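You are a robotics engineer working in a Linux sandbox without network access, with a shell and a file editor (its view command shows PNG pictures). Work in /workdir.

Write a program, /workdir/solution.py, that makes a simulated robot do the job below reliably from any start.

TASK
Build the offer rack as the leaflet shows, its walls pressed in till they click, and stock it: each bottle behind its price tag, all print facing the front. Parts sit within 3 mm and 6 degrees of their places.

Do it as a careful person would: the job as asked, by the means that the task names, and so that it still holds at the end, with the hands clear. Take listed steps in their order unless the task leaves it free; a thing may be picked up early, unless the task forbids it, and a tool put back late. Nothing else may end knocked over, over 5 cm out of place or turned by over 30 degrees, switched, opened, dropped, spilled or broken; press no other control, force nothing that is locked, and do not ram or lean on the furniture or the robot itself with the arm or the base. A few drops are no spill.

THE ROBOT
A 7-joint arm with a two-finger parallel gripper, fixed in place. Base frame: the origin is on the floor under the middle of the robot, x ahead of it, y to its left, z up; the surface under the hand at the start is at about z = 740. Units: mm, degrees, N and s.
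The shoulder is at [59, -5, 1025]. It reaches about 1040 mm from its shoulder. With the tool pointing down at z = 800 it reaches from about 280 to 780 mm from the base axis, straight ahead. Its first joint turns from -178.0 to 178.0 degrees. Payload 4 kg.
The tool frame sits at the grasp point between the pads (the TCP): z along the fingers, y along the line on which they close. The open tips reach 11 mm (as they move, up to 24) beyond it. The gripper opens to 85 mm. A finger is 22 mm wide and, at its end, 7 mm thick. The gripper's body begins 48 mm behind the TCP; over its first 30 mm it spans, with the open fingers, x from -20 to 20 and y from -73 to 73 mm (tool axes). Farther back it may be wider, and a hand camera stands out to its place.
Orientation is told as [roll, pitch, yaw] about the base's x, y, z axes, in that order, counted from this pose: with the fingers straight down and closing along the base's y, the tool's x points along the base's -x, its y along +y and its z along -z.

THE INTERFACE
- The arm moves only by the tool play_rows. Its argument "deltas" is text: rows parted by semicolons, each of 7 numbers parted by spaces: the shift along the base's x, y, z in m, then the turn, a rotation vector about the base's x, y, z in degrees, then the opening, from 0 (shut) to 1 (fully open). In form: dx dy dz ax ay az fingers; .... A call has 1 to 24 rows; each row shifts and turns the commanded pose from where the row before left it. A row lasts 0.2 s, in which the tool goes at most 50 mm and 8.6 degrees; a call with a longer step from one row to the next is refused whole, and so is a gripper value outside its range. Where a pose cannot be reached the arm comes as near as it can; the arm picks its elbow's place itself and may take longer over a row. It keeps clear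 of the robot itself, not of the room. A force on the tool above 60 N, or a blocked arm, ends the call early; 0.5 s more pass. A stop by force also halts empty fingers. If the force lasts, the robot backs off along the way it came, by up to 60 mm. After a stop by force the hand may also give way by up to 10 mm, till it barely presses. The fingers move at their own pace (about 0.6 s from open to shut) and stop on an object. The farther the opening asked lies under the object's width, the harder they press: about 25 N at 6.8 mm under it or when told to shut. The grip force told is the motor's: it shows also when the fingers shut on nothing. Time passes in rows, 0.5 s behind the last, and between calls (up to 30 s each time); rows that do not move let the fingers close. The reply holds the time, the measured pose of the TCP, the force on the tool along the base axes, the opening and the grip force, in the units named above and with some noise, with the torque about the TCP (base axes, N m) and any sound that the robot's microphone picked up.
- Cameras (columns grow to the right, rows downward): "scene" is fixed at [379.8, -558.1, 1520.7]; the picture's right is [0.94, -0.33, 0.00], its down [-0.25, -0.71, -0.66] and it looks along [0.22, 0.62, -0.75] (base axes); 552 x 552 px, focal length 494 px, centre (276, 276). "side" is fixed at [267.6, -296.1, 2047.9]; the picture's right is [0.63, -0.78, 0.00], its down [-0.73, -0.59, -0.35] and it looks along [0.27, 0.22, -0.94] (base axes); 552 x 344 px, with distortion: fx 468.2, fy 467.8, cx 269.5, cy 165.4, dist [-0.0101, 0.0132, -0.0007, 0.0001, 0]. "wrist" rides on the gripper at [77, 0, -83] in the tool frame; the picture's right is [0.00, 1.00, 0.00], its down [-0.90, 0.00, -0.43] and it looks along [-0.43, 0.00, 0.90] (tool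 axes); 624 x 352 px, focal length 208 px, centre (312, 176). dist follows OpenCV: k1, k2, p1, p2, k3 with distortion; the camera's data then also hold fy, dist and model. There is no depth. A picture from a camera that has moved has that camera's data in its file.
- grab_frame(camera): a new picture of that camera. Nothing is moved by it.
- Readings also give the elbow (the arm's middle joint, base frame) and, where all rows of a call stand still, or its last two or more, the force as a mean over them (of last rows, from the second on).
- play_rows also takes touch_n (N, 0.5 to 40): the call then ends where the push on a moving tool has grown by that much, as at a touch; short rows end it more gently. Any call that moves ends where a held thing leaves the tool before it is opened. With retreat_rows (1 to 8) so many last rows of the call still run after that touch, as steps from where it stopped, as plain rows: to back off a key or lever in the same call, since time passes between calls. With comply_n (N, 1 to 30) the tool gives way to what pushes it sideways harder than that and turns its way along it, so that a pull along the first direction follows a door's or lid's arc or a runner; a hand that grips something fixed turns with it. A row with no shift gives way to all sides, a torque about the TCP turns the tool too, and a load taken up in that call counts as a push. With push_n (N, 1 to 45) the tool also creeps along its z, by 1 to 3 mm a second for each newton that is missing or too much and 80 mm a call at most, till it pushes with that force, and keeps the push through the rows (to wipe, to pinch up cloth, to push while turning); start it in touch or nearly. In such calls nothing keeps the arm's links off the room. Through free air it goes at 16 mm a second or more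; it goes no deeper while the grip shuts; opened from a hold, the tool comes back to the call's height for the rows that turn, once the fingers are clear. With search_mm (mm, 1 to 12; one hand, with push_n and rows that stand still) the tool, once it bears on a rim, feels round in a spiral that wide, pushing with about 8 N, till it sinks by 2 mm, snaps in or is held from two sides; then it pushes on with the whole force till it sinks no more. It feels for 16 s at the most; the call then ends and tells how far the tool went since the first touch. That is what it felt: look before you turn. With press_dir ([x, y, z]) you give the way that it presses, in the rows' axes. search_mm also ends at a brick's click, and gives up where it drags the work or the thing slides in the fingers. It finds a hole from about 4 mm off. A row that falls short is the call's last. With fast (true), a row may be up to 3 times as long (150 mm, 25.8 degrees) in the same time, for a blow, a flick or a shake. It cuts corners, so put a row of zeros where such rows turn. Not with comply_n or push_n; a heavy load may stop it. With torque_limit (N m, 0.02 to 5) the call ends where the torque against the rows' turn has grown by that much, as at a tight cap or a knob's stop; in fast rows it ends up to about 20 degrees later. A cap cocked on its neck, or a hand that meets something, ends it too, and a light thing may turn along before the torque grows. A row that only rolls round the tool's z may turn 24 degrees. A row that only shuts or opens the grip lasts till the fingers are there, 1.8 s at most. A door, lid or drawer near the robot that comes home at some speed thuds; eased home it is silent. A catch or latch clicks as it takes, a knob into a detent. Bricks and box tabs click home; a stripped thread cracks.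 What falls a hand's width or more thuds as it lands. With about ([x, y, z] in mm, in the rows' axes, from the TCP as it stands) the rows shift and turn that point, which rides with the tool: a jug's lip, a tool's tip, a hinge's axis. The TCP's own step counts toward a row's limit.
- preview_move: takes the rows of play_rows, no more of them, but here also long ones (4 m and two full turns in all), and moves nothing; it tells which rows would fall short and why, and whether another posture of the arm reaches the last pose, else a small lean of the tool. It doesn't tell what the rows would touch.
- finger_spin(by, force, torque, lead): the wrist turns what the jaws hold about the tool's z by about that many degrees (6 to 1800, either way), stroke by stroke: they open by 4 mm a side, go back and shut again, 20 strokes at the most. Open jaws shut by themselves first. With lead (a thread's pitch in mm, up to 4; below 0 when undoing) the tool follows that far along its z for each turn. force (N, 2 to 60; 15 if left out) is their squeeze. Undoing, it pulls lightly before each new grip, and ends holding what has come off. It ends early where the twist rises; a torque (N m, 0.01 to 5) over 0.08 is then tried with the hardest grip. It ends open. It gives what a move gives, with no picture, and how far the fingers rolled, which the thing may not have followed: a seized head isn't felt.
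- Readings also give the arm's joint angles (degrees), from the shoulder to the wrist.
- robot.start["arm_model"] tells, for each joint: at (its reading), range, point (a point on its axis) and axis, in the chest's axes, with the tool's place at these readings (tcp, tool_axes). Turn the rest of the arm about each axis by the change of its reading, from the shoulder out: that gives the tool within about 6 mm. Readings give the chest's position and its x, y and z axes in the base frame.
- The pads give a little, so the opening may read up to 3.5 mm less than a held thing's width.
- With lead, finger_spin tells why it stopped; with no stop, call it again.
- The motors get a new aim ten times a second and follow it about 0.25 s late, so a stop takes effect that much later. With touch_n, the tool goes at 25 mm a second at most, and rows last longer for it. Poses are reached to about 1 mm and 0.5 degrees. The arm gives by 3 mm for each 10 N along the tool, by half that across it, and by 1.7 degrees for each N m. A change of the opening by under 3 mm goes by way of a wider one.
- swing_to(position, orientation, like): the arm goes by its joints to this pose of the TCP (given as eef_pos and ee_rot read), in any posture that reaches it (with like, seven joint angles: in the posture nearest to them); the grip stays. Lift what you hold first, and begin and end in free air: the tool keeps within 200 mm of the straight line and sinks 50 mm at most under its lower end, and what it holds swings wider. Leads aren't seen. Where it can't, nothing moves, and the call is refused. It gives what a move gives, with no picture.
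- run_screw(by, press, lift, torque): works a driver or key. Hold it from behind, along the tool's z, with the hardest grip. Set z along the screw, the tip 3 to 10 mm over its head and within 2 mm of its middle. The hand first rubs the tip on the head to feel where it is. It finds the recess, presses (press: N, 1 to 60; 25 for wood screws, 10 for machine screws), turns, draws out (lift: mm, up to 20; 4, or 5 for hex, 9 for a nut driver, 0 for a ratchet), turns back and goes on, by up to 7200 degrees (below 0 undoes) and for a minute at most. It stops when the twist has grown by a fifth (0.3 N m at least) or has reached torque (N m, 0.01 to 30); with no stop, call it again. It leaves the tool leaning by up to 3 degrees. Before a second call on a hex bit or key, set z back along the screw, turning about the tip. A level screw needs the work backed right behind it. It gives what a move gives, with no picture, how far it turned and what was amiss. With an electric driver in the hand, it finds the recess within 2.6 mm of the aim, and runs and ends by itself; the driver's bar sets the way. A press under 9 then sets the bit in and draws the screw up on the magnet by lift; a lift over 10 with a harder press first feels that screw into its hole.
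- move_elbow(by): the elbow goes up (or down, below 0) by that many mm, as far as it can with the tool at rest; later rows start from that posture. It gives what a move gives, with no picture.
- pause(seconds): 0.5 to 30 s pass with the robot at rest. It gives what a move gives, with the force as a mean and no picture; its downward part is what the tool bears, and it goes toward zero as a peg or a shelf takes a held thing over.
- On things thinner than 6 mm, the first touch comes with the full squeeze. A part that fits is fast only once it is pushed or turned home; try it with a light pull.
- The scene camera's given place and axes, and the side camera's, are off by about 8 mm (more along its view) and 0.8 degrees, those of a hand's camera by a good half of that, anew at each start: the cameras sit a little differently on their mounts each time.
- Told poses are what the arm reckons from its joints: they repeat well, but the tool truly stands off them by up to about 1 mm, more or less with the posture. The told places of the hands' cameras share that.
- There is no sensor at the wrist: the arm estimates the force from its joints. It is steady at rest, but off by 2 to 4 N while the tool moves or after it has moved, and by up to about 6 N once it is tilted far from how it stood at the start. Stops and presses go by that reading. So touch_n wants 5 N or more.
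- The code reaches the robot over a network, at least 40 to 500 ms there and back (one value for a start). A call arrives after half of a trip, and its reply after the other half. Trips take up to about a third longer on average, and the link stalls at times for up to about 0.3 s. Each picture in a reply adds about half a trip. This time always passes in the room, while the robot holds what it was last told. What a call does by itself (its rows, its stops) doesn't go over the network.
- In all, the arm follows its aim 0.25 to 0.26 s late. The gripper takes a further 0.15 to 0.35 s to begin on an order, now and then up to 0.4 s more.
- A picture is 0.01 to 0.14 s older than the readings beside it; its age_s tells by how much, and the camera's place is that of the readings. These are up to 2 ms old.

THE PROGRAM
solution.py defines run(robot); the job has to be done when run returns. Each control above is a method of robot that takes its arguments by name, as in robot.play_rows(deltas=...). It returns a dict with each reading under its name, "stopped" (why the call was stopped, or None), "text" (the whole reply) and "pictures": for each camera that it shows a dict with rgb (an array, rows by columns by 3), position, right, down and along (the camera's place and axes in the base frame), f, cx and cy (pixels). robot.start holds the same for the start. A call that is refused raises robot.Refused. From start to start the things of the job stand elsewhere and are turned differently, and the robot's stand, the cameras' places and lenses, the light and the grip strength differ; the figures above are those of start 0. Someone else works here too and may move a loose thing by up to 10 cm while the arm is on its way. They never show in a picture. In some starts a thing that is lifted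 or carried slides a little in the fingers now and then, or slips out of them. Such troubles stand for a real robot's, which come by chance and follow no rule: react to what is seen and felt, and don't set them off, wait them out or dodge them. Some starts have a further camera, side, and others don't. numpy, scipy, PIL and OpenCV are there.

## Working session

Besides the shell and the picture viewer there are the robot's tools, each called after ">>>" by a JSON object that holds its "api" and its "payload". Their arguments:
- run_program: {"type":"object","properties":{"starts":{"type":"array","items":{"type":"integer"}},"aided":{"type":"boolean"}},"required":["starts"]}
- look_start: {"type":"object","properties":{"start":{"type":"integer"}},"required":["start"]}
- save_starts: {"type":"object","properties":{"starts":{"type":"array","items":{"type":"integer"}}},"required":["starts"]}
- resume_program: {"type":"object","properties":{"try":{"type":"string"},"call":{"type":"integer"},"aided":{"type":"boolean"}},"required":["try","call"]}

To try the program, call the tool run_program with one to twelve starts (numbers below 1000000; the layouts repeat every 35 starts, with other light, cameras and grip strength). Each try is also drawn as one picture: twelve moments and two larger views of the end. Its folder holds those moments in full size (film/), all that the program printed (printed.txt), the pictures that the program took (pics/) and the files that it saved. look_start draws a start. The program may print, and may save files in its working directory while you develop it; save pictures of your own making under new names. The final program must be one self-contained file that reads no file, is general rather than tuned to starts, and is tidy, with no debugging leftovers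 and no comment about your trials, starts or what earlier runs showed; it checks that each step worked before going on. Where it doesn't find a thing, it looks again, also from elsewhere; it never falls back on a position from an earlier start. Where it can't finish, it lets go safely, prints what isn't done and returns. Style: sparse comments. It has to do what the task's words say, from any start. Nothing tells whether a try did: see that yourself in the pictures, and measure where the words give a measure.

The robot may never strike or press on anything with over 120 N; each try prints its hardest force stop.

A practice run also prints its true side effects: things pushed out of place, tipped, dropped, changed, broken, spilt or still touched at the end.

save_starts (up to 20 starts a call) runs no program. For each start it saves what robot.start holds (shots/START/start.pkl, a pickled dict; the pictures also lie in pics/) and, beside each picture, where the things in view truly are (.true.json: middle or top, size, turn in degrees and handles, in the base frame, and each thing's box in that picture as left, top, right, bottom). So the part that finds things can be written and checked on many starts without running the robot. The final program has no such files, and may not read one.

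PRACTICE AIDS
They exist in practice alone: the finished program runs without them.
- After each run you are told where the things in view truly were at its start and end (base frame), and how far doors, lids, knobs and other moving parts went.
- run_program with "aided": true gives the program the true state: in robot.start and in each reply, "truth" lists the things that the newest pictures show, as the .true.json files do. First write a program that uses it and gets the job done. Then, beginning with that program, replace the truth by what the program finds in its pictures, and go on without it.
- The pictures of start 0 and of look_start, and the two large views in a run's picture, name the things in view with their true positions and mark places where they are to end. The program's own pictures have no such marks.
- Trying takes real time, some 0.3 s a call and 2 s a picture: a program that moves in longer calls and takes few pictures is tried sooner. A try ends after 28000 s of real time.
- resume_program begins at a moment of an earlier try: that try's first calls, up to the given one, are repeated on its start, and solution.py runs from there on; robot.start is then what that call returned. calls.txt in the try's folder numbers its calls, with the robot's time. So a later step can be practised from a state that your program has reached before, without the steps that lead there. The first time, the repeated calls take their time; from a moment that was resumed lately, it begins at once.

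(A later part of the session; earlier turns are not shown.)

```bash
cd /workdir && ls -la . src dev runs && cat build_true.sh && cat src/a_geometry.py src/b_shapes.py src/c_kin.py
```

```text
.:
total 84
drwxr-xr-x  8 agent agent  4096 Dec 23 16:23 .
drwxr-xr-x 22 root  root   4096 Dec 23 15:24 ..
-rw-r--r--  1 agent agent   166 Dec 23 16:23 build_true.sh
drwxr-xr-x  2 agent agent  4096 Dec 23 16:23 dev
-rw-r--r--  1 agent agent  1095 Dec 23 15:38 lib_dev.py
drwxr-xr-x  2 agent agent  4096 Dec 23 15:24 pics
drwxr-xr-x 16 agent agent  4096 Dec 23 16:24 runs
drwxr-xr-x 37 agent agent  4096 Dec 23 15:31 shots
-rw-r--r--  1 agent agent 43462 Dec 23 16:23 solution.py
drwxr-xr-x  2 agent agent  4096 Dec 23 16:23 src
drwxr-xr-x  3 agent agent  4096 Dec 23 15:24 start0

dev:
total 40
drwxr-xr-x 2 agent agent 4096 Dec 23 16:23 .
drwxr-xr-x 8 agent agent 4096 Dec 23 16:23 ..
-rw-r--r-- 1 agent agent 1836 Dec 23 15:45 exp_base.py
-rw-r--r-- 1 agent agent 1209 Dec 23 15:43 grip.py
-rw-r--r-- 1 agent agent 2332 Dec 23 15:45 leaf.py
-rw-r--r-- 1 agent agent 2794 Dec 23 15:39 measure.py
-rw-r--r-- 1 agent agent 1621 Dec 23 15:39 measure2.py
-rw-r--r-- 1 agent agent 1781 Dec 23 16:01 study.py
-rw-r--r-- 1 agent agent 4583 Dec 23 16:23 true_world.py

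runs:
total 64
drwxr-xr-x 16 agent agent 4096 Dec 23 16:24 .
drwxr-xr-x  8 agent agent 4096 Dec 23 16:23 ..
drwxr-xr-x  3 agent agent 4096 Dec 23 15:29 002_start1
drwxr-xr-x  4 agent agent 4096 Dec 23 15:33 004_start0
drwxr-xr-x  4 agent agent 4096 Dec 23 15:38 005_start0
drwxr-xr-x  4 agent agent 4096 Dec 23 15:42 006_start0
drwxr-xr-x  4 agent agent 4096 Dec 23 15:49 007_start0
drwxr-xr-x  4 agent agent 4096 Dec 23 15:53 008_start2
drwxr-xr-x  4 agent agent 4096 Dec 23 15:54 008_start21
drwxr-xr-x  4 agent agent 4096 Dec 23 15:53 008_start26
drwxr-xr-x  4 agent agent 4096 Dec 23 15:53 008_start27
drwxr-xr-x  4 agent agent 4096 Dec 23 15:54 008_start3
drwxr-xr-x  4 agent agent 4096 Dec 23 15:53 008_start7
drwxr-xr-x  4 agent agent 4096 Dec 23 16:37 009_start0
drwxr-xr-x  4 agent agent 4096 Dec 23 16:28 009_start19
drwxr-xr-x  4 agent agent 4096 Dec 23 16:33 009_start24

src:
total 56
drwxr-xr-x 2 agent agent  4096 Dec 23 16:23 .
drwxr-xr-x 8 agent agent  4096 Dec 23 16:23 ..
-rw-r--r-- 1 agent agent  2111 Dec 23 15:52 a_geometry.py
-rw-r--r-- 1 agent agent  5172 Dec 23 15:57 b_shapes.py
-rw-r--r-- 1 agent agent  3884 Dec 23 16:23 c_kin.py
-rw-r--r-- 1 agent agent 11301 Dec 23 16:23 e_plan.py
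-rw-r--r-- 1 agent agent  5178 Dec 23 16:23 f_arm.py
-rw-r--r-- 1 agent agent 11233 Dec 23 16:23 g_job.py
cd /workdir; cat src/a_geometry.py src/b_shapes.py src/c_kin.py src/e_plan.py src/f_arm.py src/g_job.py dev/true_world.py > solution.py; python3 -c "import solution"
"""Build and stock the offer rack, guided by the wrist camera. Units: mm, degrees, N."""
from dataclasses import dataclass, replace
from functools import lru_cache
from itertools import product

import cv2
import numpy as np
from scipy.ndimage import gaussian_filter1d, map_coordinates
from scipy.optimize import least_squares
from scipy.spatial import cKDTree
from scipy.spatial.transform import Rotation

TABLE = 740.0
UP = np.array([0.0, 0.0, 1.0])
TOOL_DOWN = np.diag([-1.0, 1.0, -1.0])


def wrap(angle, period=360):
    return (angle + period / 2) % period - period / 2


def rot(axis, angle):
    c, s = np.cos(np.radians(angle)), np.sin(np.radians(angle))
    i, j = (axis + 1) % 3, (axis + 2) % 3
    m = np.zeros(np.shape(angle) + (3, 3))
    m[..., axis, axis] = 1
    m[..., i, i] = m[..., j, j] = c
    m[..., j, i], m[..., i, j] = s, -s
    return m


def unit(v):
    return v / (np.linalg.norm(v, axis=-1, keepdims=True) + 1e-9)


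def bearing(v):
    return float(np.degrees(np.arctan2(v[1], v[0])))


@dataclass(frozen=True, eq=False)
class Pose:
    p: np.ndarray
    R: np.ndarray

    def __matmul__(self, other):
        return Pose(self.p + self.R @ other.p, self.R @ other.R)

    def inverse(self):
        return Pose(-self.R.T @ self.p, self.R.T)

    def apply(self, points):
        return points @ self.R.T + self.p

    def local(self, points):
        return (points - self.p) @ self.R

    def shifted(self, by):
        return Pose(self.p + by, self.R)

    def raised(self, by):
        return self.shifted(by * UP)

    def step_to(self, other):
        turn = Rotation.from_matrix(other.R @ self.R.T).as_rotvec(degrees=True)
        return np.r_[other.p - self.p, turn]

    def stepped(self, step):
        return Pose(self.p + step[:3], Rotation.from_rotvec(step[3:], degrees=True).as_matrix() @ self.R)

    @property
    def yaw(self):
        return bearing(self.R[:, 0])

    @property
    def lean(self):
        return float(np.degrees(np.arccos(min(1.0, abs(self.R[2, 2])))))


def flat(x, y, yaw, z=TABLE):
    return Pose(np.array([x, y, z], float), rot(2, yaw))


# ---------------------------------------------------------------- the parts
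# A part's frame stands under its middle, with x along its length and the print facing -y.

FOOT = 10.0
PLINTH_TOP = 22.0


def sheet(corner, u, v, step):
    """Points that cover the parallelogram spanned by u and v."""
    a, b = (np.linspace(0, 1, int(np.linalg.norm(w) / step) + 2) for w in (u, v))
    return (np.add(corner, a[:, None, None] * u) + b[:, None] * v).reshape(-1, 3)


class Plate:
    """A wall or a price tag: a thin plate on a wider foot."""

    def __init__(self, name, colour, length, height, thick, foot, bite, chamfer=0, printed=None):
        self.name, self.colour, self.printed = name, colour, printed
        self.length, self.height, self.thick, self.foot = length, height, thick, foot
        self.bite, self.chamfer = bite, chamfer
        self.period = 360 if printed else 180
        self.clicks = length > 100
        self.radius = length / 2
        self.width = thick
        self.open_gap = 22
        self.release_gap = 14 if self.clicks else 8
        face = sheet((-length / 2, 0, FOOT), (length, 0, 0), (0, 0, height - FOOT), 6)
        face = face[length / 2 - abs(face[:, 0]) + height - face[:, 2] >= chamfer - 1]
        top = sheet((-foot[0] / 2, -foot[1] / 2, FOOT), (foot[0], 0, 0), (0, foot[1], 0), 8)
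        side = np.array([0, thick / 2, 0])
        self.skin = np.vstack([face + side, face - side, top, top * (1, 1, 0)])

    def holds(self):
        """Tool poses in the part's frame, each with a measure of how poor a hold it is."""
        offsets = (0, -12, 12, -25, 25, -38, 38) if self.clicks else (0, -10, 10)
        for flip, tilt, x in product((0, 180), range(-64, 65, 8), offsets):
            if abs(x) > self.foot[0] / 2 - 9:
                continue
            R = rot(1, tilt) @ rot(2, flip) @ TOOL_DOWN
            tip = np.array([x + 9 * R[0, 2], 0, self.height - self.bite + 11 * abs(R[2, 0])])
            tool = Pose(tip - tip_reach(self.thick) * R[:, 2], R)
            if hand_clearance(tool, self.open_gap, self.skin, first=3) > 6:
                yield tool, (tilt / 26) ** 2 + (x / 22) ** 2


class Bottle:
    height, radius, cap_radius, cap_foot, shoulder = 85.0, 24.5, 20.0, 67.0, 58.0
    width, open_gap, release_gap = 40, 60, 47
    period, clicks = 360, False

    def __init__(self, name, colour):
        self.name, self.colour = name, colour
        ring = rot(2, np.arange(0, 360, 15.0))[:, :, 0]
        profile = [(self.radius, z) for z in range(0, 61, 10)] + [(20, 67), (20, 76), (20, 85), (10, 85)]
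        self.skin = np.vstack([r * ring + z * UP for r, z in profile])

    def holds(self):
        for turn, tilt in product(range(0, 360, 15), (0, 12, -12, 20, -20, 30, -30, 40, -40)):
            R = rot(2, turn) @ rot(1, tilt) @ TOOL_DOWN
            tip = self.cap_foot + 7 * abs(np.sin(np.radians(tilt)))
            behind = tip_reach(self.width) - (78 - tip) / abs(R[2, 2])
            yield Pose(78 * UP - behind * R[:, 2], R), ((tilt + 6) / 26) ** 2


class Plinth:
    name, colour, period = "plinth", "white", 360
    size, height, radius = (152.0, 172.0), PLINTH_TOP, 115.0
    pockets = ((0, 63.5, 111.2, 23.2), (0, -48, 111.2, 13.2),
               (-59, 7.5, 13.2, 77.4), (0, 7.5, 13.2, 77.4), (59, 7.5, 13.2, 77.4),
               (-29.5, -69.2, 41.2, 13.2), (29.5, -69.2, 41.2, 13.2))
    skin = sheet((-76, -86, PLINTH_TOP), (152, 0, 0), (0, 172, 0), 8)


class Leaflet:
    """The leaning board; its frame stands under the middle of its lower edge."""
    name, colour, period = "leaflet", "white", 360
    length, depth, height, radius = 420.0, 134.0, 265.0, 250.0
    skin = sheet((-length / 2, 0, 0), (length, 0, 0), (0, depth, height), 10)


PLINTH, LEAFLET = Plinth(), Leaflet()
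HEADER = Plate("header board", "red", 128, 188, 3, (110, 22), bite=27, printed="white")
FENCE = Plate("front fence", "blue", 128, 44, 4, (110, 12), bite=22)
DIVIDER = Plate("divider", "dark", 105, 56, 4, (76.4, 12), bite=24, chamfer=16)
IRON_TAG = Plate("iron price tag", "brown", 54, 36, 3, (40, 12), bite=18, printed="yellow")
LUTEIN_TAG = Plate("lutein price tag", "purple", 54, 36, 3, (40, 12), bite=18, printed="yellow")
IRON, LUTEIN = Bottle("iron bottle", "brown"), Bottle("lutein bottle", "purple")

# The leaflet's steps, each with its place in the plinth's frame.
SEAT = PLINTH_TOP - FOOT
STEPS = (
    (HEADER, flat(0, 63.5, 0, SEAT)),
    (FENCE, flat(0, -48, 0, SEAT)),
    (DIVIDER, flat(0, 7.5, 90, SEAT)),
    (DIVIDER, flat(-59, 7.5, 90, SEAT)),
    (DIVIDER, flat(59, 7.5, 90, SEAT)),
    (IRON_TAG, flat(-29.5, -69.2, 0, SEAT)),
    (LUTEIN_TAG, flat(29.5, -69.2, 0, SEAT)),
    (IRON, flat(-29.5, 34.5, 0, PLINTH_TOP)),
    (IRON, flat(-29.5, -19.5, 0, PLINTH_TOP)),
    (LUTEIN, flat(29.5, 34.5, 0, PLINTH_TOP)),
    (LUTEIN, flat(29.5, -19.5, 0, PLINTH_TOP)),
)
HALF_TURN = flat(0, 0, 180, 0)


@dataclass(eq=False)
class Thing:
    shape: object
    pose: Pose
    place: Pose = None

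    @property
    def skin(self):
        return self.pose.apply(self.shape.skin)


@lru_cache(maxsize=None)
def holds(shape):
    return sorted(shape.holds(), key=lambda hold: hold[1])


# ---------------------------------------------------------------- arm and hand model

SHOULDER = np.array([60.0, 0.0, 1024.7])
UPPER_ARM, FOREARM, HAND = 420.8, 314.4, 309.5
JOINT_LIMITS = np.array([175, 126, 175, 145, 175, 117, 175.0])
JOINT_COMFORT = np.array([20, 20, 20, 8, 20, 14, 20.0])
SWIVELS = np.array([0, 12, -12, 25, -25, 38, -38, 52, -52, 66, -66.0])


def forward(q):
    """Tool pose and elbow place at the joint angles q."""
    upper = rot(2, q[0]) @ rot(1, q[1])
    fore = upper @ rot(2, -q[2]) @ rot(1, q[3])
    tool = fore @ rot(2, -q[4]) @ rot(1, q[5]) @ rot(2, 180 - q[6])
    elbow = SHOULDER + UPPER_ARM * upper[:, 2]
    return Pose(elbow + FOREARM * fore[:, 2] + HAND * tool[:, 2], tool), elbow


def postures(pose):
    """Joint angles for each elbow swivel, and how awkward they are (inf: out of range)."""
    reach = pose.p - HAND * pose.R[:, 2] - SHOULDER
    span = np.linalg.norm(reach)
    if not 200 < span < UPPER_ARM + FOREARM - 4:
        return np.zeros((len(SWIVELS), 7)), np.full(len(SWIVELS), np.inf)
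    line = reach / span
    side = unit(np.cross(UP, line))
    along = (span ** 2 + UPPER_ARM ** 2 - FOREARM ** 2) / (2 * span)
    a = np.radians(SWIVELS)[:, None]
    elbow = along * line + np.sqrt(UPPER_ARM ** 2 - along ** 2) * (np.cos(a) * np.cross(line, side) + np.sin(a) * side)

    def aim(v):
        return np.degrees([np.arctan2(v[:, 1], v[:, 0]), np.arccos(np.clip(unit(v)[:, 2], -1, 1))])

    q1, q2 = aim(elbow)
    frame = rot(2, q1) @ rot(1, q2)
    q3, q4 = aim(np.einsum("nij,ni->nj", frame, reach - elbow))
    frame = frame @ rot(2, q3) @ rot(1, q4)
    q5, q6 = aim(pose.R[:, 2] @ frame)
    frame = frame @ rot(2, q5) @ rot(1, q6)
    q7, _ = aim(pose.R[:, 0] @ frame)
    q = np.c_[q1, q2, -q3, q4, -q5, q6, wrap(180 - q7)]
    room = JOINT_LIMITS - abs(q)
    cost = (SWIVELS / 45) ** 2 + 4 * (np.maximum(0, 1 - room / JOINT_COMFORT) ** 2).sum(1)
    cost += 4 * np.maximum(0, 1 - q6 / 30) ** 2 + 4 * np.maximum(0, 1 - q4 / 35) ** 2 + (q5 / 120) ** 4
    return q, np.where((room.min(1) > 3) & (q6 > 8), cost, np.inf)


def posture(*poses):
    """One elbow place that serves all the poses: (awkwardness, joint angles for each)."""
    qs, costs = map(np.array, zip(*map(postures, poses)))
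    cost = costs.max(0)
    cost[abs(np.diff(qs, axis=0)).max((0, 2), initial=0) > 60] = np.inf
    best = cost.argmin()
    return cost[best], qs[:, best]


def tip_reach(gap):
    return 24 - 57.15 * (1 - np.sqrt(1 - ((gap / 2 - 5) / 57.15) ** 2))


def hand_boxes(gap):
    """Boxes (low corner, high corner) in the tool frame; y stands for both sides."""
    tip, g = tip_reach(gap), gap / 2
    return np.array([
        [(-11, g, tip - 38), (11, g + 13, tip)],
        [(-15, g, tip - 52), (15, g + 30, tip - 38)],
        [(-20, 6, -58), (20, min(g + 43, 74), tip - 50)],
        [(-20, 0, -95), (20, 74, -58)],
        [(-20, 0, -105), (20, 43, -48)],
        [(-38, 0, -270), (38, 38, -103)],
        [(-59, 0, -123), (-30, 20, -84)],
        [(35, 0, -128), (102, 17, -83)],
        [(30, 0, -170), (82, 47, -143)],
        [(-48, 0, -355), (48, 48, -262)],
    ])


def box_distance(boxes, points):
    outside = np.maximum(np.maximum(boxes[:, :1] - points, points - boxes[:, 1:]), 0)
    return np.sqrt((outside ** 2).sum(2).min(initial=1e6))


def hand_clearance(tool, gap, points, first=0):
    """Least distance from the hand to the points; far ones count as 60 mm."""
    p = tool.local(points)
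    p[:, 1] = abs(p[:, 1])
    near = (p[:, 1] < 135) & (abs(p[:, 0] - 20) < 145) & (p[:, 2] < 85)
    return min(60.0, box_distance(hand_boxes(gap)[first:], p[near]))


def hand_bottom(tool, gap, first=0):
    boxes, up = hand_boxes(gap)[first:], tool.R[2]
    lowest = np.minimum(boxes[:, 0] * up, boxes[:, 1] * up)
    lowest[:, 1] = -boxes[:, 1, 1] * abs(up[1])
    return tool.p[2] + lowest.sum(1).min()
```

```bash
cd /workdir && cat src/e_plan.py src/f_arm.py
```

```text
# ---------------------------------------------------------------- planning

HOVER = 42.0


def strain(tool, gap, obstacles):
    """How hard it is for the hand to come down to this pose (inf: it cannot)."""
    cost, _ = posture(tool, tool.raised(HOVER))
    if not np.isfinite(cost) or hand_bottom(tool, gap) < TABLE + 5 or hand_bottom(tool, gap, 3) < TABLE + 25:
        return np.inf
    fingers, body = hand_clearance(tool, gap, obstacles), hand_clearance(tool, gap, obstacles, first=2)
    if fingers < 1 or body < 4:
        return np.inf
    return cost + 4 * max(0, 1 - fingers / 9) ** 2 + 12 * max(0, 1 - body / 24) ** 2


def nearby(points, pose, radius=420):
    return points[np.hypot(*(points[:, :2] - pose.p[:2]).T) < radius]


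@dataclass(frozen=True, eq=False)
class Pick:
    cost: float
    hold: Pose = None
    entry: Pose = None
    closing: Pose = None
    gap: float = 0.0


@dataclass(frozen=True, eq=False)
class Move:
    cost: float
    pick: Pick = None
    goal: Pose = None
    final: bool = True


def tipped(pivot, angle):
    R = rot(0, angle)
    return Pose(pivot - R @ pivot, R)


def plan_pick(part, hold, obstacles):
    """A plate out of upright reach is met with a leaning hand and tipped into line with it."""
    shape, tool = part.shape, part.pose @ hold
    best = Pick(strain(tool, shape.open_gap, obstacles), hold, tool, tool, shape.open_gap)
    if best.cost < 4 or isinstance(shape, Bottle):
        return best
    toward = np.sign(part.pose.local(SHOULDER)[1])
    pinch = (shape.height - shape.bite / 2) * UP
    for lean in (10, 18, 26, 34, 42, -10, -18):
        cost = 2.5 + (lean / 17) ** 2
        if cost >= best.cost:
            continue
        angle = -toward * lean
        entry = part.pose @ tipped(pinch, angle) @ hold
        gap = shape.thick + 15 + shape.bite * np.tan(np.radians(abs(lean)))
        cost += strain(entry, gap, obstacles)
        edge = np.array([0, -np.sign(angle) * shape.foot[1] / 2, 0])
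        for pivot, extra in ((edge, 0), (pinch, 2)):
            if cost + extra < best.cost:
                leaning = part.pose @ tipped(pivot, angle)
                closing = leaning @ hold
                room = cKDTree(obstacles).query(leaning.apply(shape.skin))[0].min()
                if room > 9 and np.isfinite(strain(closing, gap, obstacles)):
                    best = Pick(cost + extra, hold, entry, closing, gap)
    return best


def best_move(shape, part, goals, at_start, at_goal):
    """The cheapest direct move; with no part or no goals, only the other end counts."""
    best = Move(np.inf)
    for hold, cost in holds(shape):
        if cost >= best.cost:
            break
        goal = None
        if goals:
            strains = [strain(goal @ hold, shape.release_gap, at_goal) for goal in goals]
            cost, goal = cost + min(strains), goals[np.argmin(strains)]
        if cost < best.cost:
            pick = plan_pick(part, hold, at_start) if part else Pick(0, hold)
            if cost + pick.cost < best.cost:
                best = Move(cost + pick.cost, pick, goal)
    return best


def free_spots(world, part, reach):
    """Bare places on the table with this much room round them, easiest to reach first."""
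    spots = world.bare_table(reach + 6)
    others = world.obstacles(part)
    spots = spots[cKDTree(others[:, :2]).query(spots)[0] > reach + 12]
    radial = np.hypot(*spots.T)
    return spots[np.argsort(abs(radial - 560) + 0.25 * np.hypot(*(spots - part.pose.p[:2]).T))]


def rest_for(world, part, hold, then=None):
    """Where a part in this hold can be stood on the table, to be taken by the hold `then`."""
    shape, obstacles = part.shape, world.obstacles(part)
    best, tried = (np.inf, None), []
    for spot in free_spots(world, part, shape.radius):
        if any(np.hypot(*(spot - other)) < 45 for other in tried):
            continue
        tried.append(spot)
        near = nearby(obstacles, flat(*spot, 0))
        for yaw in range(0, 360, 20):
            rest = flat(*spot, yaw)
            cost = strain(rest @ hold, shape.open_gap, near)
            if then is not None and cost < best[0]:
                cost += strain(rest @ then, shape.open_gap, near)
            best = min(best, (cost, rest), key=lambda option: option[0])
        if best[0] < 0.4 * len(tried) or len(tried) > 25:
            break
    return best


def seats(shape, plinth, place):
    seat = plinth @ place
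    return [seat, seat @ HALF_TURN] if shape.period == 180 else [seat]


def plan_move(world, part, place):
    """Straight to the place, or first to a rest on the table for a better hold."""
    shape, obstacles = part.shape, world.obstacles(part)
    goals = seats(shape, world.plinth.pose, place)
    at_start, at_goal = nearby(obstacles, part.pose), nearby(obstacles, goals[0])
    direct = best_move(shape, part, goals, at_start, at_goal)
    if direct.cost < 6:
        return direct
    put = best_move(shape, None, goals, None, at_goal)
    take = best_move(shape, part, None, at_start, None)
    cost = put.cost + take.cost + 5
    if cost < direct.cost:
        rest_cost, rest = rest_for(world, part, take.pick.hold, put.pick.hold)
        if cost + rest_cost < direct.cost:
            return Move(cost + rest_cost, take.pick, rest, False)
    return direct


def placing_costs(world, plinth):
    """How hard each step is with the plinth at this pose."""
    around = nearby(world.obstacles(world.plinth, *world.seated), plinth)
    rack = plinth.apply(PLINTH.skin)
    for shape, place in STEPS:
        if not world.part_at(place):
            yield best_move(shape, None, seats(shape, plinth, place), None, np.vstack([around, rack])).cost
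        rack = np.vstack([rack, (plinth @ place).apply(shape.skin)])


def plinth_holds(world):
    """Holds with one fingertip in the middle pocket and one in a side pocket, or on a wall."""
    if not world.seated:
        for x, flip, tilt in product((-29.5, 29.5), (90, 270), (0, 10, -10)):
            R = rot(0, tilt) @ rot(2, flip) @ TOOL_DOWN
            tip = np.array([x, 7.5, PLINTH_TOP - 6.5 + 11 * abs(R[1, 2])])
            yield Pose(tip - tip_reach(46) * R[:, 2], R), 51.5, 46, (tilt / 10) ** 2
    for wall in world.seated:
        if wall.shape in (FENCE, DIVIDER):
            for hold, cost in holds(wall.shape)[:30]:
                yield wall.place @ hold, wall.shape.open_gap, wall.shape.thick, cost


def plan_shift(world):
    """(hold, gap, width, pose) to slide the plinth to if some place is beyond reach, else None."""
    here = world.plinth.pose
    if max(placing_costs(world, here), default=0) < 11:
        return None
    obstacles = world.obstacles(world.plinth, *world.seated)
    tree, table = cKDTree(obstacles[:, :2]), cKDTree(world.bare_table(4))
    room = min(14.0, tree.query(here.apply(PLINTH.skin)[:, :2])[0].min() - 1)
    inward = bearing(SHOULDER - here.p)
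    grips = list(plinth_holds(world))
    for reach in (44, 75, 110):
        best = (np.inf, None)
        for heading, turn in product((0, 35, -35, 65, -65), (0, 22, -22)):
            step = np.r_[rot(2, inward + heading) @ (reach, 0, 0), 0, 0, turn]
            way = np.vstack([here.stepped(step * t).apply(PLINTH.skin)[:, :2] for t in (0.3, 0.6, 1)])
            there = here.stepped(step)
            outline = there.apply(PLINTH.skin)
            fresh = box_distance_each(here.local(outline)) > 15
            if tree.query(way)[0].min() < room or table.query(outline[fresh, :2])[0].max(initial=0) > 18:
                continue
            grip_cost, grip = min(
                ((cost + strain(here @ hold, gap, obstacles) + strain(there @ hold, gap, obstacles),
                  (hold, gap, width)) for hold, gap, width, cost in grips),
                key=lambda option: option[0], default=(np.inf, None))
            total = grip_cost + abs(turn) / 8
            for cost in placing_costs(world, there):
                total += cost if cost < 11 else np.inf
                if total >= best[0]:
                    break
            if total < best[0]:
                best = (total, grip + (there,))
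        if best[1]:
            return best[1]
    return None


def box_distance_each(points):
    return np.hypot(*np.maximum(abs(points[:, :2]) - np.divide(PLINTH.size, 2), 0).T)


class Route:
    """Finds a clear way for the hand and what it holds."""

    def __init__(self, obstacles, gap, load=None):
        self.obstacles, self.gap = obstacles, gap
        self.tree = cKDTree(obstacles)
        self.load = np.zeros((0, 3)) if load is None else load[::3]

    def bottom(self, tool):
        return tool.apply(self.load)[:, 2].min(initial=hand_bottom(tool, self.gap))

    def clearance(self, tool):
        load = self.tree.query(tool.apply(self.load), distance_upper_bound=60)[0].min(initial=60)
        return min(load, hand_clearance(tool, self.gap, self.obstacles), self.bottom(tool) - TABLE)

    def clear(self, tools, margin):
        """The margin holds throughout, save where an end of the way is itself tighter."""
        gaps = np.array([self.clearance(tool) for tool in tools])
        run = np.cumsum([0] + [np.linalg.norm(a.p - b.p) for a, b in zip(tools, tools[1:])])
        need = np.minimum(0.6 * gaps[0] + 0.15 * np.maximum(run - 40, 0), margin)
        need = np.minimum(0.6 * gaps[-1] + 0.15 * np.maximum(run[-1] - run - 40, 0), need)
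        return bool((gaps >= need).all())

    def line_clear(self, a, b, margin=12):
        step = a.step_to(b)
        count = int(np.linalg.norm(step[:3]) / 12 + np.linalg.norm(step[3:]) / 5) + 2
        return self.clear([a.stepped(step * t) for t in np.linspace(0, 1, count)], margin)

    def above(self, tool, height):
        """A reachable pose over this one with nothing of hand or load under that height."""
        inward = -unit((tool.p - SHOULDER) * (1, 1, 0))
        rise = max(0.0, TABLE + height - self.bottom(tool))
        for back in (0, 20, 45, 75, 110, -25, -50):
            high = tool.raised(rise).shifted(back * inward)
            if posture(tool, high)[0] < posture(tool)[0] + 5 and self.line_clear(tool, high):
                return high
        return None

    def swing(self, qa, qb, height):
        """Postures on the way from qa to qb, or None if that passes too low or too near."""
        count = int(abs(qb - qa) @ (1, 1, 0.7, 0.7, 0.4, 0.4, 0.2) / 2.5) + 3
        path = np.linspace(qa, qb, count)
        tools = [forward(q)[0] for q in path]
        if min(map(self.bottom, tools)) < TABLE + height - 25 or not self.clear(tools, 32):
            return None
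        return path

    def find(self, start, q_start, goal, q_goal):
        """(pose to rise to, joint path, pose to come down from), as low as is safe."""
        for height in (115, 150, 190, 235, 275, 320, 370):
            a, b = self.above(start, height), self.above(goal, height)
            if a is None or b is None:
                continue
            qa, qb = nearest_posture(a, q_start), nearest_posture(b, q_goal)
            path = self.swing(qa, qb, height)
            if path is not None:
                return a, path, b
        return None


def nearest_posture(tool, like):
    q, cost = postures(tool)
    return q[np.argmin(abs(q - like).sum(1) + np.where(np.isfinite(cost), cost, 1e4))]


# ---------------------------------------------------------------- arm control

class Mishap(Exception):
    """A step did not go as planned; it may be tried again."""


class Arm:
    def __init__(self, robot):
        self.robot, self.reply = robot, robot.start
        self.aim, self.gap = self.pose, 85.0
        self.part = self.hold = None
        self.snapped = False

    @property
    def pose(self):
        turn = Rotation.from_euler("xyz", self.reply["ee_rot"], degrees=True).as_matrix()
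        return Pose(np.array(self.reply["eef_pos"], float), turn @ TOOL_DOWN)

    @property
    def joints(self):
        return np.array(self.reply["joint angles"], float)

    @property
    def opening(self):
        return float(self.reply["finger_gap"])

    def holding(self, width):
        return max(1.2, width - 6) < self.opening < width + 3

    def note(self, reply):
        self.reply = reply
        self.snapped |= any(word in str(reply.get("heard", "")) for word in ("snap", "click"))
        if reply["stopped"]:
            self.aim = self.pose
        if self.part and not self.holding(self.part.shape.width):
            name, self.part = self.part.shape.name, None
            raise Mishap(f"the {name} slipped out of the fingers")

    def rows(self, steps, **options):
        text = ";".join(" ".join(f"{v:.6f}" for v in (*step[:3] / 1000, *step[3:], self.gap / 85)) for step in steps)
        self.note(self.robot.play_rows(deltas=text, **options))
        return self.reply["stopped"]

    def still(self, count=1, **options):
        return self.rows([np.zeros(6)] * count, **options)

    def grip(self, gap):
        self.gap = gap
        self.still()

    def slide(self, goal, pace=36, **options):
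        """Straight to the goal; returns why the arm stopped early, if it did."""
        step = self.aim.step_to(goal)
        left = int(max(np.linalg.norm(step[:3]) / pace, np.linalg.norm(step[3:]) / 8)) + 1
        step = step / left
        while left:
            count = min(left, 24)
            left -= count
            self.aim = self.aim.stepped(step * count)
            if self.rows([step] * count, **options):
                return self.reply["stopped"]
        return None

    def near(self, goal, distance=2.0, angle=1.2):
        off = self.pose.step_to(goal)
        return np.linalg.norm(off[:3]) < distance and np.linalg.norm(off[3:]) < angle

    def go(self, goal, pace=36):
        """Straight to the goal through free air."""
        for _ in range(3):
            stopped = self.slide(goal, pace)
            if self.near(goal):
                return
            self.aim = self.pose
            if stopped and np.linalg.norm(self.reply["force"]) > 15:
                break
        if not self.near(goal, 6, 4):
            raise Mishap("the arm fell short of its pose")

    def lower(self, goal, force=8):
        """Slowly to the goal; returns the height that was left when something was felt."""
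        self.slide(goal, 4, touch_n=force)
        return self.pose.p[2] - goal.p[2]

    def press(self, force, **options):
        self.still(5, push_n=force, press_dir=[0, 0, -1], **options)
        self.aim = self.pose

    def rise(self, by):
        self.slide(self.aim.raised(by), 14)
        self.aim = self.aim if self.near(self.aim) else self.pose

    def jump(self, goal, like):
        turn = Rotation.from_matrix(goal.R @ TOOL_DOWN).as_euler("xyz", degrees=True)
        reply = self.robot.swing_to(position=goal.p.tolist(), orientation=turn.tolist(), like=like.tolist())
        self.aim = goal
        self.note(reply)

    def swing(self, path, goal, depth=0):
        """Along a joint path, in shorter hops where the robot refuses a long one."""
        try:
            self.jump(goal, path[-1])
        except self.robot.Refused:
            if depth == 3 or len(path) < 3:
                self.go(goal)
            else:
                half = len(path) // 2
                self.swing(path[:half + 1], forward(path[half])[0], depth + 1)
                self.swing(path[half:], goal, depth + 1)

    def route(self, obstacles):
        load = self.hold.local(self.part.shape.skin) if self.part else None
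        return Route(obstacles, min(85.0, self.opening), load)

    def travel(self, goal, obstacles, then=None):
        """To any pose by a clear way, in a posture that also suits the pose `then`."""
        cost, qs = posture(goal, then or goal)
        if not np.isfinite(cost):
            cost, qs = posture(goal)
        if not np.isfinite(cost):
            raise Mishap("a pose is out of reach")
        route = self.route(obstacles)
        step = self.aim.step_to(goal)
        if (abs(qs[0] - self.joints).max() < 32 and np.linalg.norm(step[:2]) < 170
                and route.line_clear(self.aim, goal)):
            return self.go(goal)
        way = route.find(self.aim, self.joints, goal, qs[0])
        if way is None:
            raise Mishap("no clear way was found")
        rise_to, path, above_goal = way
        if not self.near(rise_to, 4):
            self.go(rise_to)
        self.swing(path, above_goal)
        if not self.near(goal):
            self.go(goal)
```

```bash
cd /workdir && cat src/g_job.py dev/true_world.py lib_dev.py
```

```text
# ---------------------------------------------------------------- the job

# Survey poses: distance and bearing from the base, height, turn about the tool, outward tilt.
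SURVEY = ((450, 48, 1060, -28, 0), (450, 17, 1060, -28, 0), (450, -14, 1060, -28, 0),
          (690, -6, 1070, 180, 12), (690, 18, 1070, 180, 12), (690, 42, 1070, 180, 12))
WIDER_SURVEY = ((600, 60, 1060, -90, 0), (600, 32, 1060, -90, 0), (600, 4, 1060, -90, 0),
                (520, -28, 1060, -90, 0), (400, 0, 1040, 180, -8), (400, 38, 1040, 180, -8))


def survey_pose(distance, heading, height, turn, tilt):
    return Pose(rot(2, heading) @ (distance, 0, height), rot(2, heading) @ rot(1, -tilt) @ rot(2, turn) @ TOOL_DOWN)


class Job:
    def __init__(self, robot):
        self.robot, self.arm, self.world = robot, Arm(robot), World()

    def look(self):
        arm = self.arm
        picture = self.robot.grab_frame(camera="wrist")["pictures"]["wrist"]
        return self.world.view(picture, arm.pose, arm.opening, arm.part, arm.hold)

    def travel(self, goal, then=None):
        self.arm.travel(goal, self.world.obstacles(self.arm.part), then)

    def open_hand(self, gap):
        if abs(self.arm.gap - gap) >= 3:
            self.arm.grip(gap)

    def views_from(self, poses):
        views = []
        for pose in poses:
            try:
                self.travel(pose)
            except Mishap:
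                continue
            views.append(self.look())
        return views

    # ------------------------------------------------------------ looking

    def survey(self):
        """Find everything from high up, and from further places if something is missing."""
        arm = self.arm
        high = arm.route(self.world.obstacles()).above(arm.aim, 290)
        if high:
            arm.go(high)
        self.open_hand(85)
        views = self.views_from(survey_pose(*place) for place in SURVEY)
        if not self.world.find_all(views):
            views += self.views_from(survey_pose(*place) for place in WIDER_SURVEY)
            self.world.find_all(views)
        if self.world.plinth is None:
            raise Mishap("the plinth was not found")
        return views

    def calibrate(self, views):
        """The plinth seen with the hand turned four ways tells how the camera sits on its mount."""
        plinth = self.world.plinth.pose
        frame = flat(*plinth.p[:2], bearing(plinth.p))
        route = self.arm.route(self.world.obstacles())
        poses = []
        for turn, x, y in ((180, -40, -50), (90, 0, -10), (-90, -80, 20), (-25, -30, 60)):
            for height, tilt in product((170, 215, 260), (8, 25, -10)):
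                pose = frame @ Pose(np.array([x - tilt, y, height]), rot(1, -tilt) @ rot(2, turn) @ TOOL_DOWN)
                if posture(pose)[0] < 4 and route.clearance(pose) > 30:
                    poses.append(pose)
                    break
        self.world.calibrate(views + self.views_from(poses))

    def vantage(self, tool, back, side):
        """A free pose drawn back from this one and to its side, or None."""
        route = self.arm.route(self.world.obstacles(self.arm.part))
        inward = unit((SHOULDER - tool.p) * (1, 1, 0))
        for further, share, pull in product((0, 35, 75), (1, 0.6), (0, 30, -30, 60)):
            pose = (tool @ Pose(np.array([0, side * share, -back - further]), np.eye(3))).shifted(pull * inward)
            if posture(pose, tool)[0] < posture(tool)[0] + 3 and route.clearance(pose) > 18:
                return pose
        return None

    def examine(self, thing, tool):
        """Look at a thing from both sides of the pose in which it is to be taken."""
        back, side = (62, 105) if isinstance(thing.shape, Bottle) else (85, 70)
        poses = [pose for pose in (self.vantage(tool, back, side), self.vantage(tool, back, -side)) if pose]
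        poses.sort(key=lambda pose: np.linalg.norm(pose.p - self.arm.aim.p))
        return self.views_from(poses)

    def confirm(self, views, *things):
        """Measure these things afresh, and make sure that nothing else in sight has been moved."""
        missing = self.world.update(views, things)
        if missing:
            raise Mishap("not where it was: " + ", ".join(thing.shape.name for thing in missing))

    # ------------------------------------------------------------ handling

    def plan(self, parts, place):
        move, part = min(((plan_move(self.world, part, place), part) for part in parts),
                         key=lambda option: option[0].cost)
        if move.pick is None:
            raise Mishap(f"the {part.shape.name} cannot be reached")
        return move, part

    def take(self, parts, place):
        """Pick up the handiest of these parts; returns the move that it was picked up for."""
        arm = self.arm
        move, part = self.plan(parts, place)
        self.open_hand(max(move.pick.gap, 60))
        views = self.examine(part, move.pick.entry)
        self.confirm(views, part)
        move, _ = self.plan([part], place)
        pick, planned = move.pick, part.pose
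        self.open_hand(pick.gap)
        self.travel(pick.entry.raised(HOVER), pick.closing)
        self.confirm(views + [self.look()], part)
        drift = part.pose @ planned.inverse()
        if np.linalg.norm(part.pose.p - planned.p) > 5 or abs(drift.yaw) > 8:
            raise Mishap(f"the {part.shape.name} has shifted")
        entry, closing = drift @ pick.entry, drift @ pick.closing
        if not arm.near(entry.raised(HOVER), 1.2):
            arm.go(entry.raised(HOVER))
        if arm.lower(entry, 10) > 4:
            arm.rise(HOVER)
            raise Mishap(f"the fingers met something above the {part.shape.name}")
        if not arm.near(closing):
            arm.slide(closing, 6)
        self.close_on(part, part.pose.inverse() @ entry if pick.entry is pick.closing else pick.hold)
        return move

    def close_on(self, part, hold):
        arm, gap = self.arm, self.arm.gap
        arm.grip(part.shape.width + 7)
        arm.grip(0)
        if not arm.holding(part.shape.width):
            arm.grip(gap)
            arm.rise(HOVER)
            raise Mishap(f"the fingers missed the {part.shape.name}")
        arm.part, arm.hold, part.place = part, hold, None
        arm.rise(HOVER)

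    def let_go(self, pose, gap):
        arm = self.arm
        part, arm.part = arm.part, None
        part.pose = pose
        arm.grip(gap)
        arm.rise(HOVER)

    def check_hold(self, view):
        """Measure how the part sits in the fingers now."""
        arm = self.arm
        hold = self.world.hold_seen(view, arm.part, arm.hold)
        if hold is None:
            raise Mishap(f"the {arm.part.shape.name} is not seen in the fingers")
        arm.hold = hold

    def stand(self, rest):
        """Stand the held part on the table."""
        arm = self.arm
        self.travel((rest @ arm.hold).raised(HOVER), rest @ arm.hold)
        view = self.look()
        self.check_hold(view)
        self.confirm([view])
        goal = rest @ arm.hold
        arm.go(goal.raised(14))
        arm.lower(goal.raised(-4), 6)
        self.let_go(rest, arm.part.shape.open_gap)

    def put(self, place, flipped):
        """Bring the held part to its place in the rack and let go of it there."""
        arm, world = self.arm, self.world
        part, shape = arm.part, arm.part.shape
        place_as_held = place @ HALF_TURN if flipped else place
        bottle = isinstance(shape, Bottle)

        def goal():
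            return world.plinth.pose @ place_as_held @ arm.hold

        wait = self.vantage(goal().raised(96 if bottle else 45), 0, 0) or goal().raised(HOVER)
        self.travel(wait, goal())
        view = self.look()
        self.check_hold(view)
        self.confirm([view], world.plinth)
        if not np.isfinite(strain(goal(), shape.release_gap, nearby(world.obstacles(part), goal()))):
            raise Mishap(f"the {shape.name} is badly held for its place")
        arm.go(goal().raised(92 if bottle else 45))
        if bottle:
            self.set_down(goal())
        else:
            self.insert(goal())
        part.place = place_as_held
        self.let_go(world.plinth.pose @ place_as_held, shape.release_gap)

    def set_down(self, goal):
        if self.arm.lower(goal.raised(-5), 6) > 10:
            self.arm.rise(60)
            raise Mishap("the bottle met something on its way down")

    def insert(self, goal):
        """Feel the foot into its pocket, and press a wall till it clicks."""
        arm, shape = self.arm, self.arm.part.shape
        arm.go(goal.raised(FOOT + 5), 12)
        arm.snapped = False
        for _ in range(2):
            if arm.lower(goal.raised(-3), 7) < 3 + FOOT / 2:
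                break
            arm.press(14, search_mm=4)
            if arm.pose.p[2] - goal.p[2] < FOOT / 2:
                break
        for force in (14, 20, 26) if shape.clicks else (8,):
            if not arm.snapped:
                arm.press(force)
        depth = arm.pose.p[2] - goal.p[2]
        if not arm.snapped and (shape.clicks or depth > 3):
            arm.rise(45)
            raise Mishap(f"the {shape.name} did not go home")

    def shift_plinth(self):
        """Slide the plinth nearer if some place on it is beyond the arm."""
        arm, world = self.arm, self.world
        shift = plan_shift(world)
        if shift is None:
            return
        hold, gap, width, there = shift
        self.open_hand(gap)
        self.travel((world.plinth.pose @ hold).raised(75), world.plinth.pose @ hold)
        self.confirm([self.look()], world.plinth)
        grip = world.plinth.pose @ hold
        arm.go(grip.raised(30))
        if arm.lower(grip) < 3:
            arm.grip(0)
            if arm.holding(width):
                arm.slide(there @ hold, 5)
                world.move_rack(there)
            arm.grip(gap)
        arm.rise(75)
        self.confirm([self.look()], world.plinth)

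    # ------------------------------------------------------------ the steps

    def install(self, shape, place):
        world = self.world
        parts = [thing for thing in world.things if thing.shape is shape and thing.place is None]
        if not parts:
            raise Mishap(f"no {shape.name} was found")
        move = self.take(parts, place)
        if not move.final:
            self.stand(move.goal)
            return
        part = self.arm.part
        self.put(place, abs(wrap(move.goal.yaw - (world.plinth.pose @ place).yaw)) > 90)
        self.confirm(self.examine(part, self.arm.aim.raised(-HOVER)), world.plinth)

    def recover(self):
        arm = self.arm
        if arm.part:
            _, rest = rest_for(self.world, arm.part, arm.hold)
            self.stand(rest)
        self.survey()

    def run(self):
        self.calibrate(self.survey())
        self.shift_plinth()
        for shape, place in STEPS:
            for _ in range(5):
                try:
                    self.install(shape, place)
                except Mishap as mishap:
                    print(mishap)
                    self.recover()
                if self.world.part_at(place):
                    break
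            else:
                return


import pickle, time, traceback
KIND={'rack plinth':PLINTH,'red header board':HEADER,'blue front fence':FENCE,'grey divider':DIVIDER,'brown price tag':IRON_TAG,'purple price tag':LUTEIN_TAG,'small iron bottle':IRON,'small lutein bottle':LUTEIN,'leaflet':LEAFLET}
REC=[];LAST={}
def tpose(t):
    p=flat(*t['centre'][:2],t['yaw']+(90 if 'div' in t['name'] else 0),t['centre'][2]-t['size'][2]/2)
    return p@flat(0,-96.5,0,0) if t['name']=='leaflet' else p
class World:
    def __init__(s): s.things=[];s.plinth=None
    @property
    def seated(s): return [t for t in s.things if t.place is not None]
    def part_at(s,place): return next((t for t in s.seated if np.linalg.norm(t.place.p-place.p)<8),None)
    def obstacles(s,*skip): return np.vstack([np.array([[0,0,0.]])]+[t.skin for t in s.things if t not in skip])
    def bare_table(s,m):
        g=np.mgrid[300:900:12,-300:700:12].reshape(2,-1).T
        return g[(g[:,0]>s.x0+m)&(g[:,0]<s.x0+430-m)&(abs(g[:,1]-s.plinth.pose.p[1])<350-m)]
    def move_rack(s,p):
        s.plinth.pose=p
        for t in s.seated: t.pose=p@t.place
    def view(s,pic,tool,gap,part,hold):
        v=dict(pic=pic,tool=(tool.p,tool.R),gap=gap,part=part and part.shape.name,hold=part and (hold.p,hold.R),truth=LAST['truth'],t=LAST['t'])
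        REC.append(v);return v
    def find_all(s,views):
        seen={}
        for v in views:
            for t in v['truth']:
                if t['name'] in KIND and not(t['name']=='leaflet' and t['centre'][1]<-300) and not any(k[0]==t['name'] and np.hypot(k[1]-t['centre'][0],k[2]-t['centre'][1])<15 for k in seen): seen[(t['name'],*t['centre'][:2])]=t
        if any(t['tilt']>10 for t in seen.values()): raise SystemError('lying '+str([t for t in seen.values() if t['tilt']>10]))
        old=s.seated
        s.things=[Thing(KIND[t['name']],tpose(t)) for t in seen.values()]
        s.plinth=next(t for t in s.things if t.shape is PLINTH)
        for t in s.things:
            for o in old:
                if o.shape is t.shape and np.linalg.norm((s.plinth.pose@o.place).p-t.pose.p)<6: t.place=o.place
        if not old: s.x0=min(t.pose.p[0] for t in s.things)-40
        return len([t for t in s.things if t.shape is not LEAFLET])==12
    def calibrate(s,views): pass
    def update(s,views,things):
        miss=[]
        for th in things:
            c=[tpose(t) for t in views[-1]['truth']+views[0]['truth'] if KIND.get(t['name']) is th.shape]
            c=min(c,key=lambda p:np.linalg.norm(p.p-th.pose.p),default=None)
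            if c is None or np.linalg.norm(c.p-th.pose.p)>10: miss.append(th);print('moved',th.pose.p,c and c.p);continue
            if th.shape.period==180 and abs(wrap(c.yaw-th.pose.yaw))>90: c=c@HALF_TURN
            if th is s.plinth: s.move_rack(c)
            else: th.pose=c
        return miss
    def hold_seen(s,v,part,hold):
        exp=Pose(*v['tool'])@hold.inverse();mid=exp.apply(part.shape.height/2*UP)
        c=[t for t in v['truth'] if KIND.get(t['name']) is part.shape]
        t=min(c,key=lambda t:np.linalg.norm(t['centre']-mid),default=None)
        if t:
            d=(t['centre']-mid)@exp.R
            if np.linalg.norm(d)>2.5 or t['tilt']>1: print('in hand',part.shape.name,d.round(1),'tilt',t['tilt'],'yaw',round(wrap(tpose(t).yaw-exp.yaw,part.shape.period)))
            return Pose(hold.p-d*(1,0,1),hold.R)
        return hold
class Spy:
    def __init__(s,r): s.r=r;s.start=r.start;s.Refused=r.Refused;s.log=open('log.txt','w')
    def __getattr__(s,n):
        def f(**k):
            try: r=getattr(s.r,n)(**k)
            except s.r.Refused as e: s.log.write(f'{n} REFUSED {e}\n');raise
            if 'truth' in r and n=='grab_frame': LAST['truth']=r['truth']
            if 't' in r:
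                LAST['t']=r['t']
                who='<'.join(fr.name for fr in traceback.extract_stack()[::-1][2:6])
                s.log.write(f"{r['t']} {n[:5]} {who} { {a:b for a,b in k.items() if a not in('deltas','position','orientation','like','press_dir')} } {r['eef_pos']} {r['ee_rot']} F{r['force']} g{r['finger_gap']}/{r['grasp_force']} q{np.round(r['joint angles']).astype(int).tolist()} {r.get('heard','')} {(r['stopped'] or '')[:90]}\n");s.log.flush()
            return r
        return f
def run(robot):
    t0=time.time();job=Job(Spy(robot))
    try: job.run()
    except Exception as e: print('ERR',repr(e)[:400],[f.name for f in traceback.extract_tb(e.__traceback__)])
    pickle.dump(REC,open('rec.pkl','wb'))
    print('seated',len(job.world.seated),'real',round(time.time()-t0),'cpu',round(time.process_time()),'pics',len(REC))
import pickle, json, glob, numpy as np, cv2
def start(i): return pickle.load(open(f'/workdir/shots/{i}/start.pkl','rb'))
def truth(i):
    out={}
    for f in glob.glob(f'/workdir/shots/{i}/pics/*.true.json'):
        for t in json.load(open(f))['things']:
            out[(t['name'],tuple(t['centre']))]=t
    return sorted(out.values(), key=lambda t:t['name'])
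def sheet(ims,path,cols=2,scale=1.0,labels=None,gamma=1.0):
    out=[]
    for k,im in enumerate(ims):
        im=np.ascontiguousarray(im)
        if gamma!=1: im=(255*(im/255.)**gamma).astype(np.uint8)
        if scale!=1: im=cv2.resize(im,None,fx=scale,fy=scale,interpolation=cv2.INTER_CUBIC if scale>1 else cv2.INTER_AREA)
        im=im.copy()
        cv2.putText(im,str(labels[k] if labels else k),(4,20),0,.7,(0,255,0),2); out.append(im)
    h=max(o.shape[0] for o in out);w=max(o.shape[1] for o in out)
    out=[np.pad(o,((0,h-o.shape[0]),(0,w-o.shape[1]),(0,0))) for o in out]
    while len(out)%cols: out.append(out[0]*0)
    cv2.imwrite(path,np.vstack([np.hstack(out[i:i+cols]) for i in range(0,len(out),cols)])[...,::-1])
```

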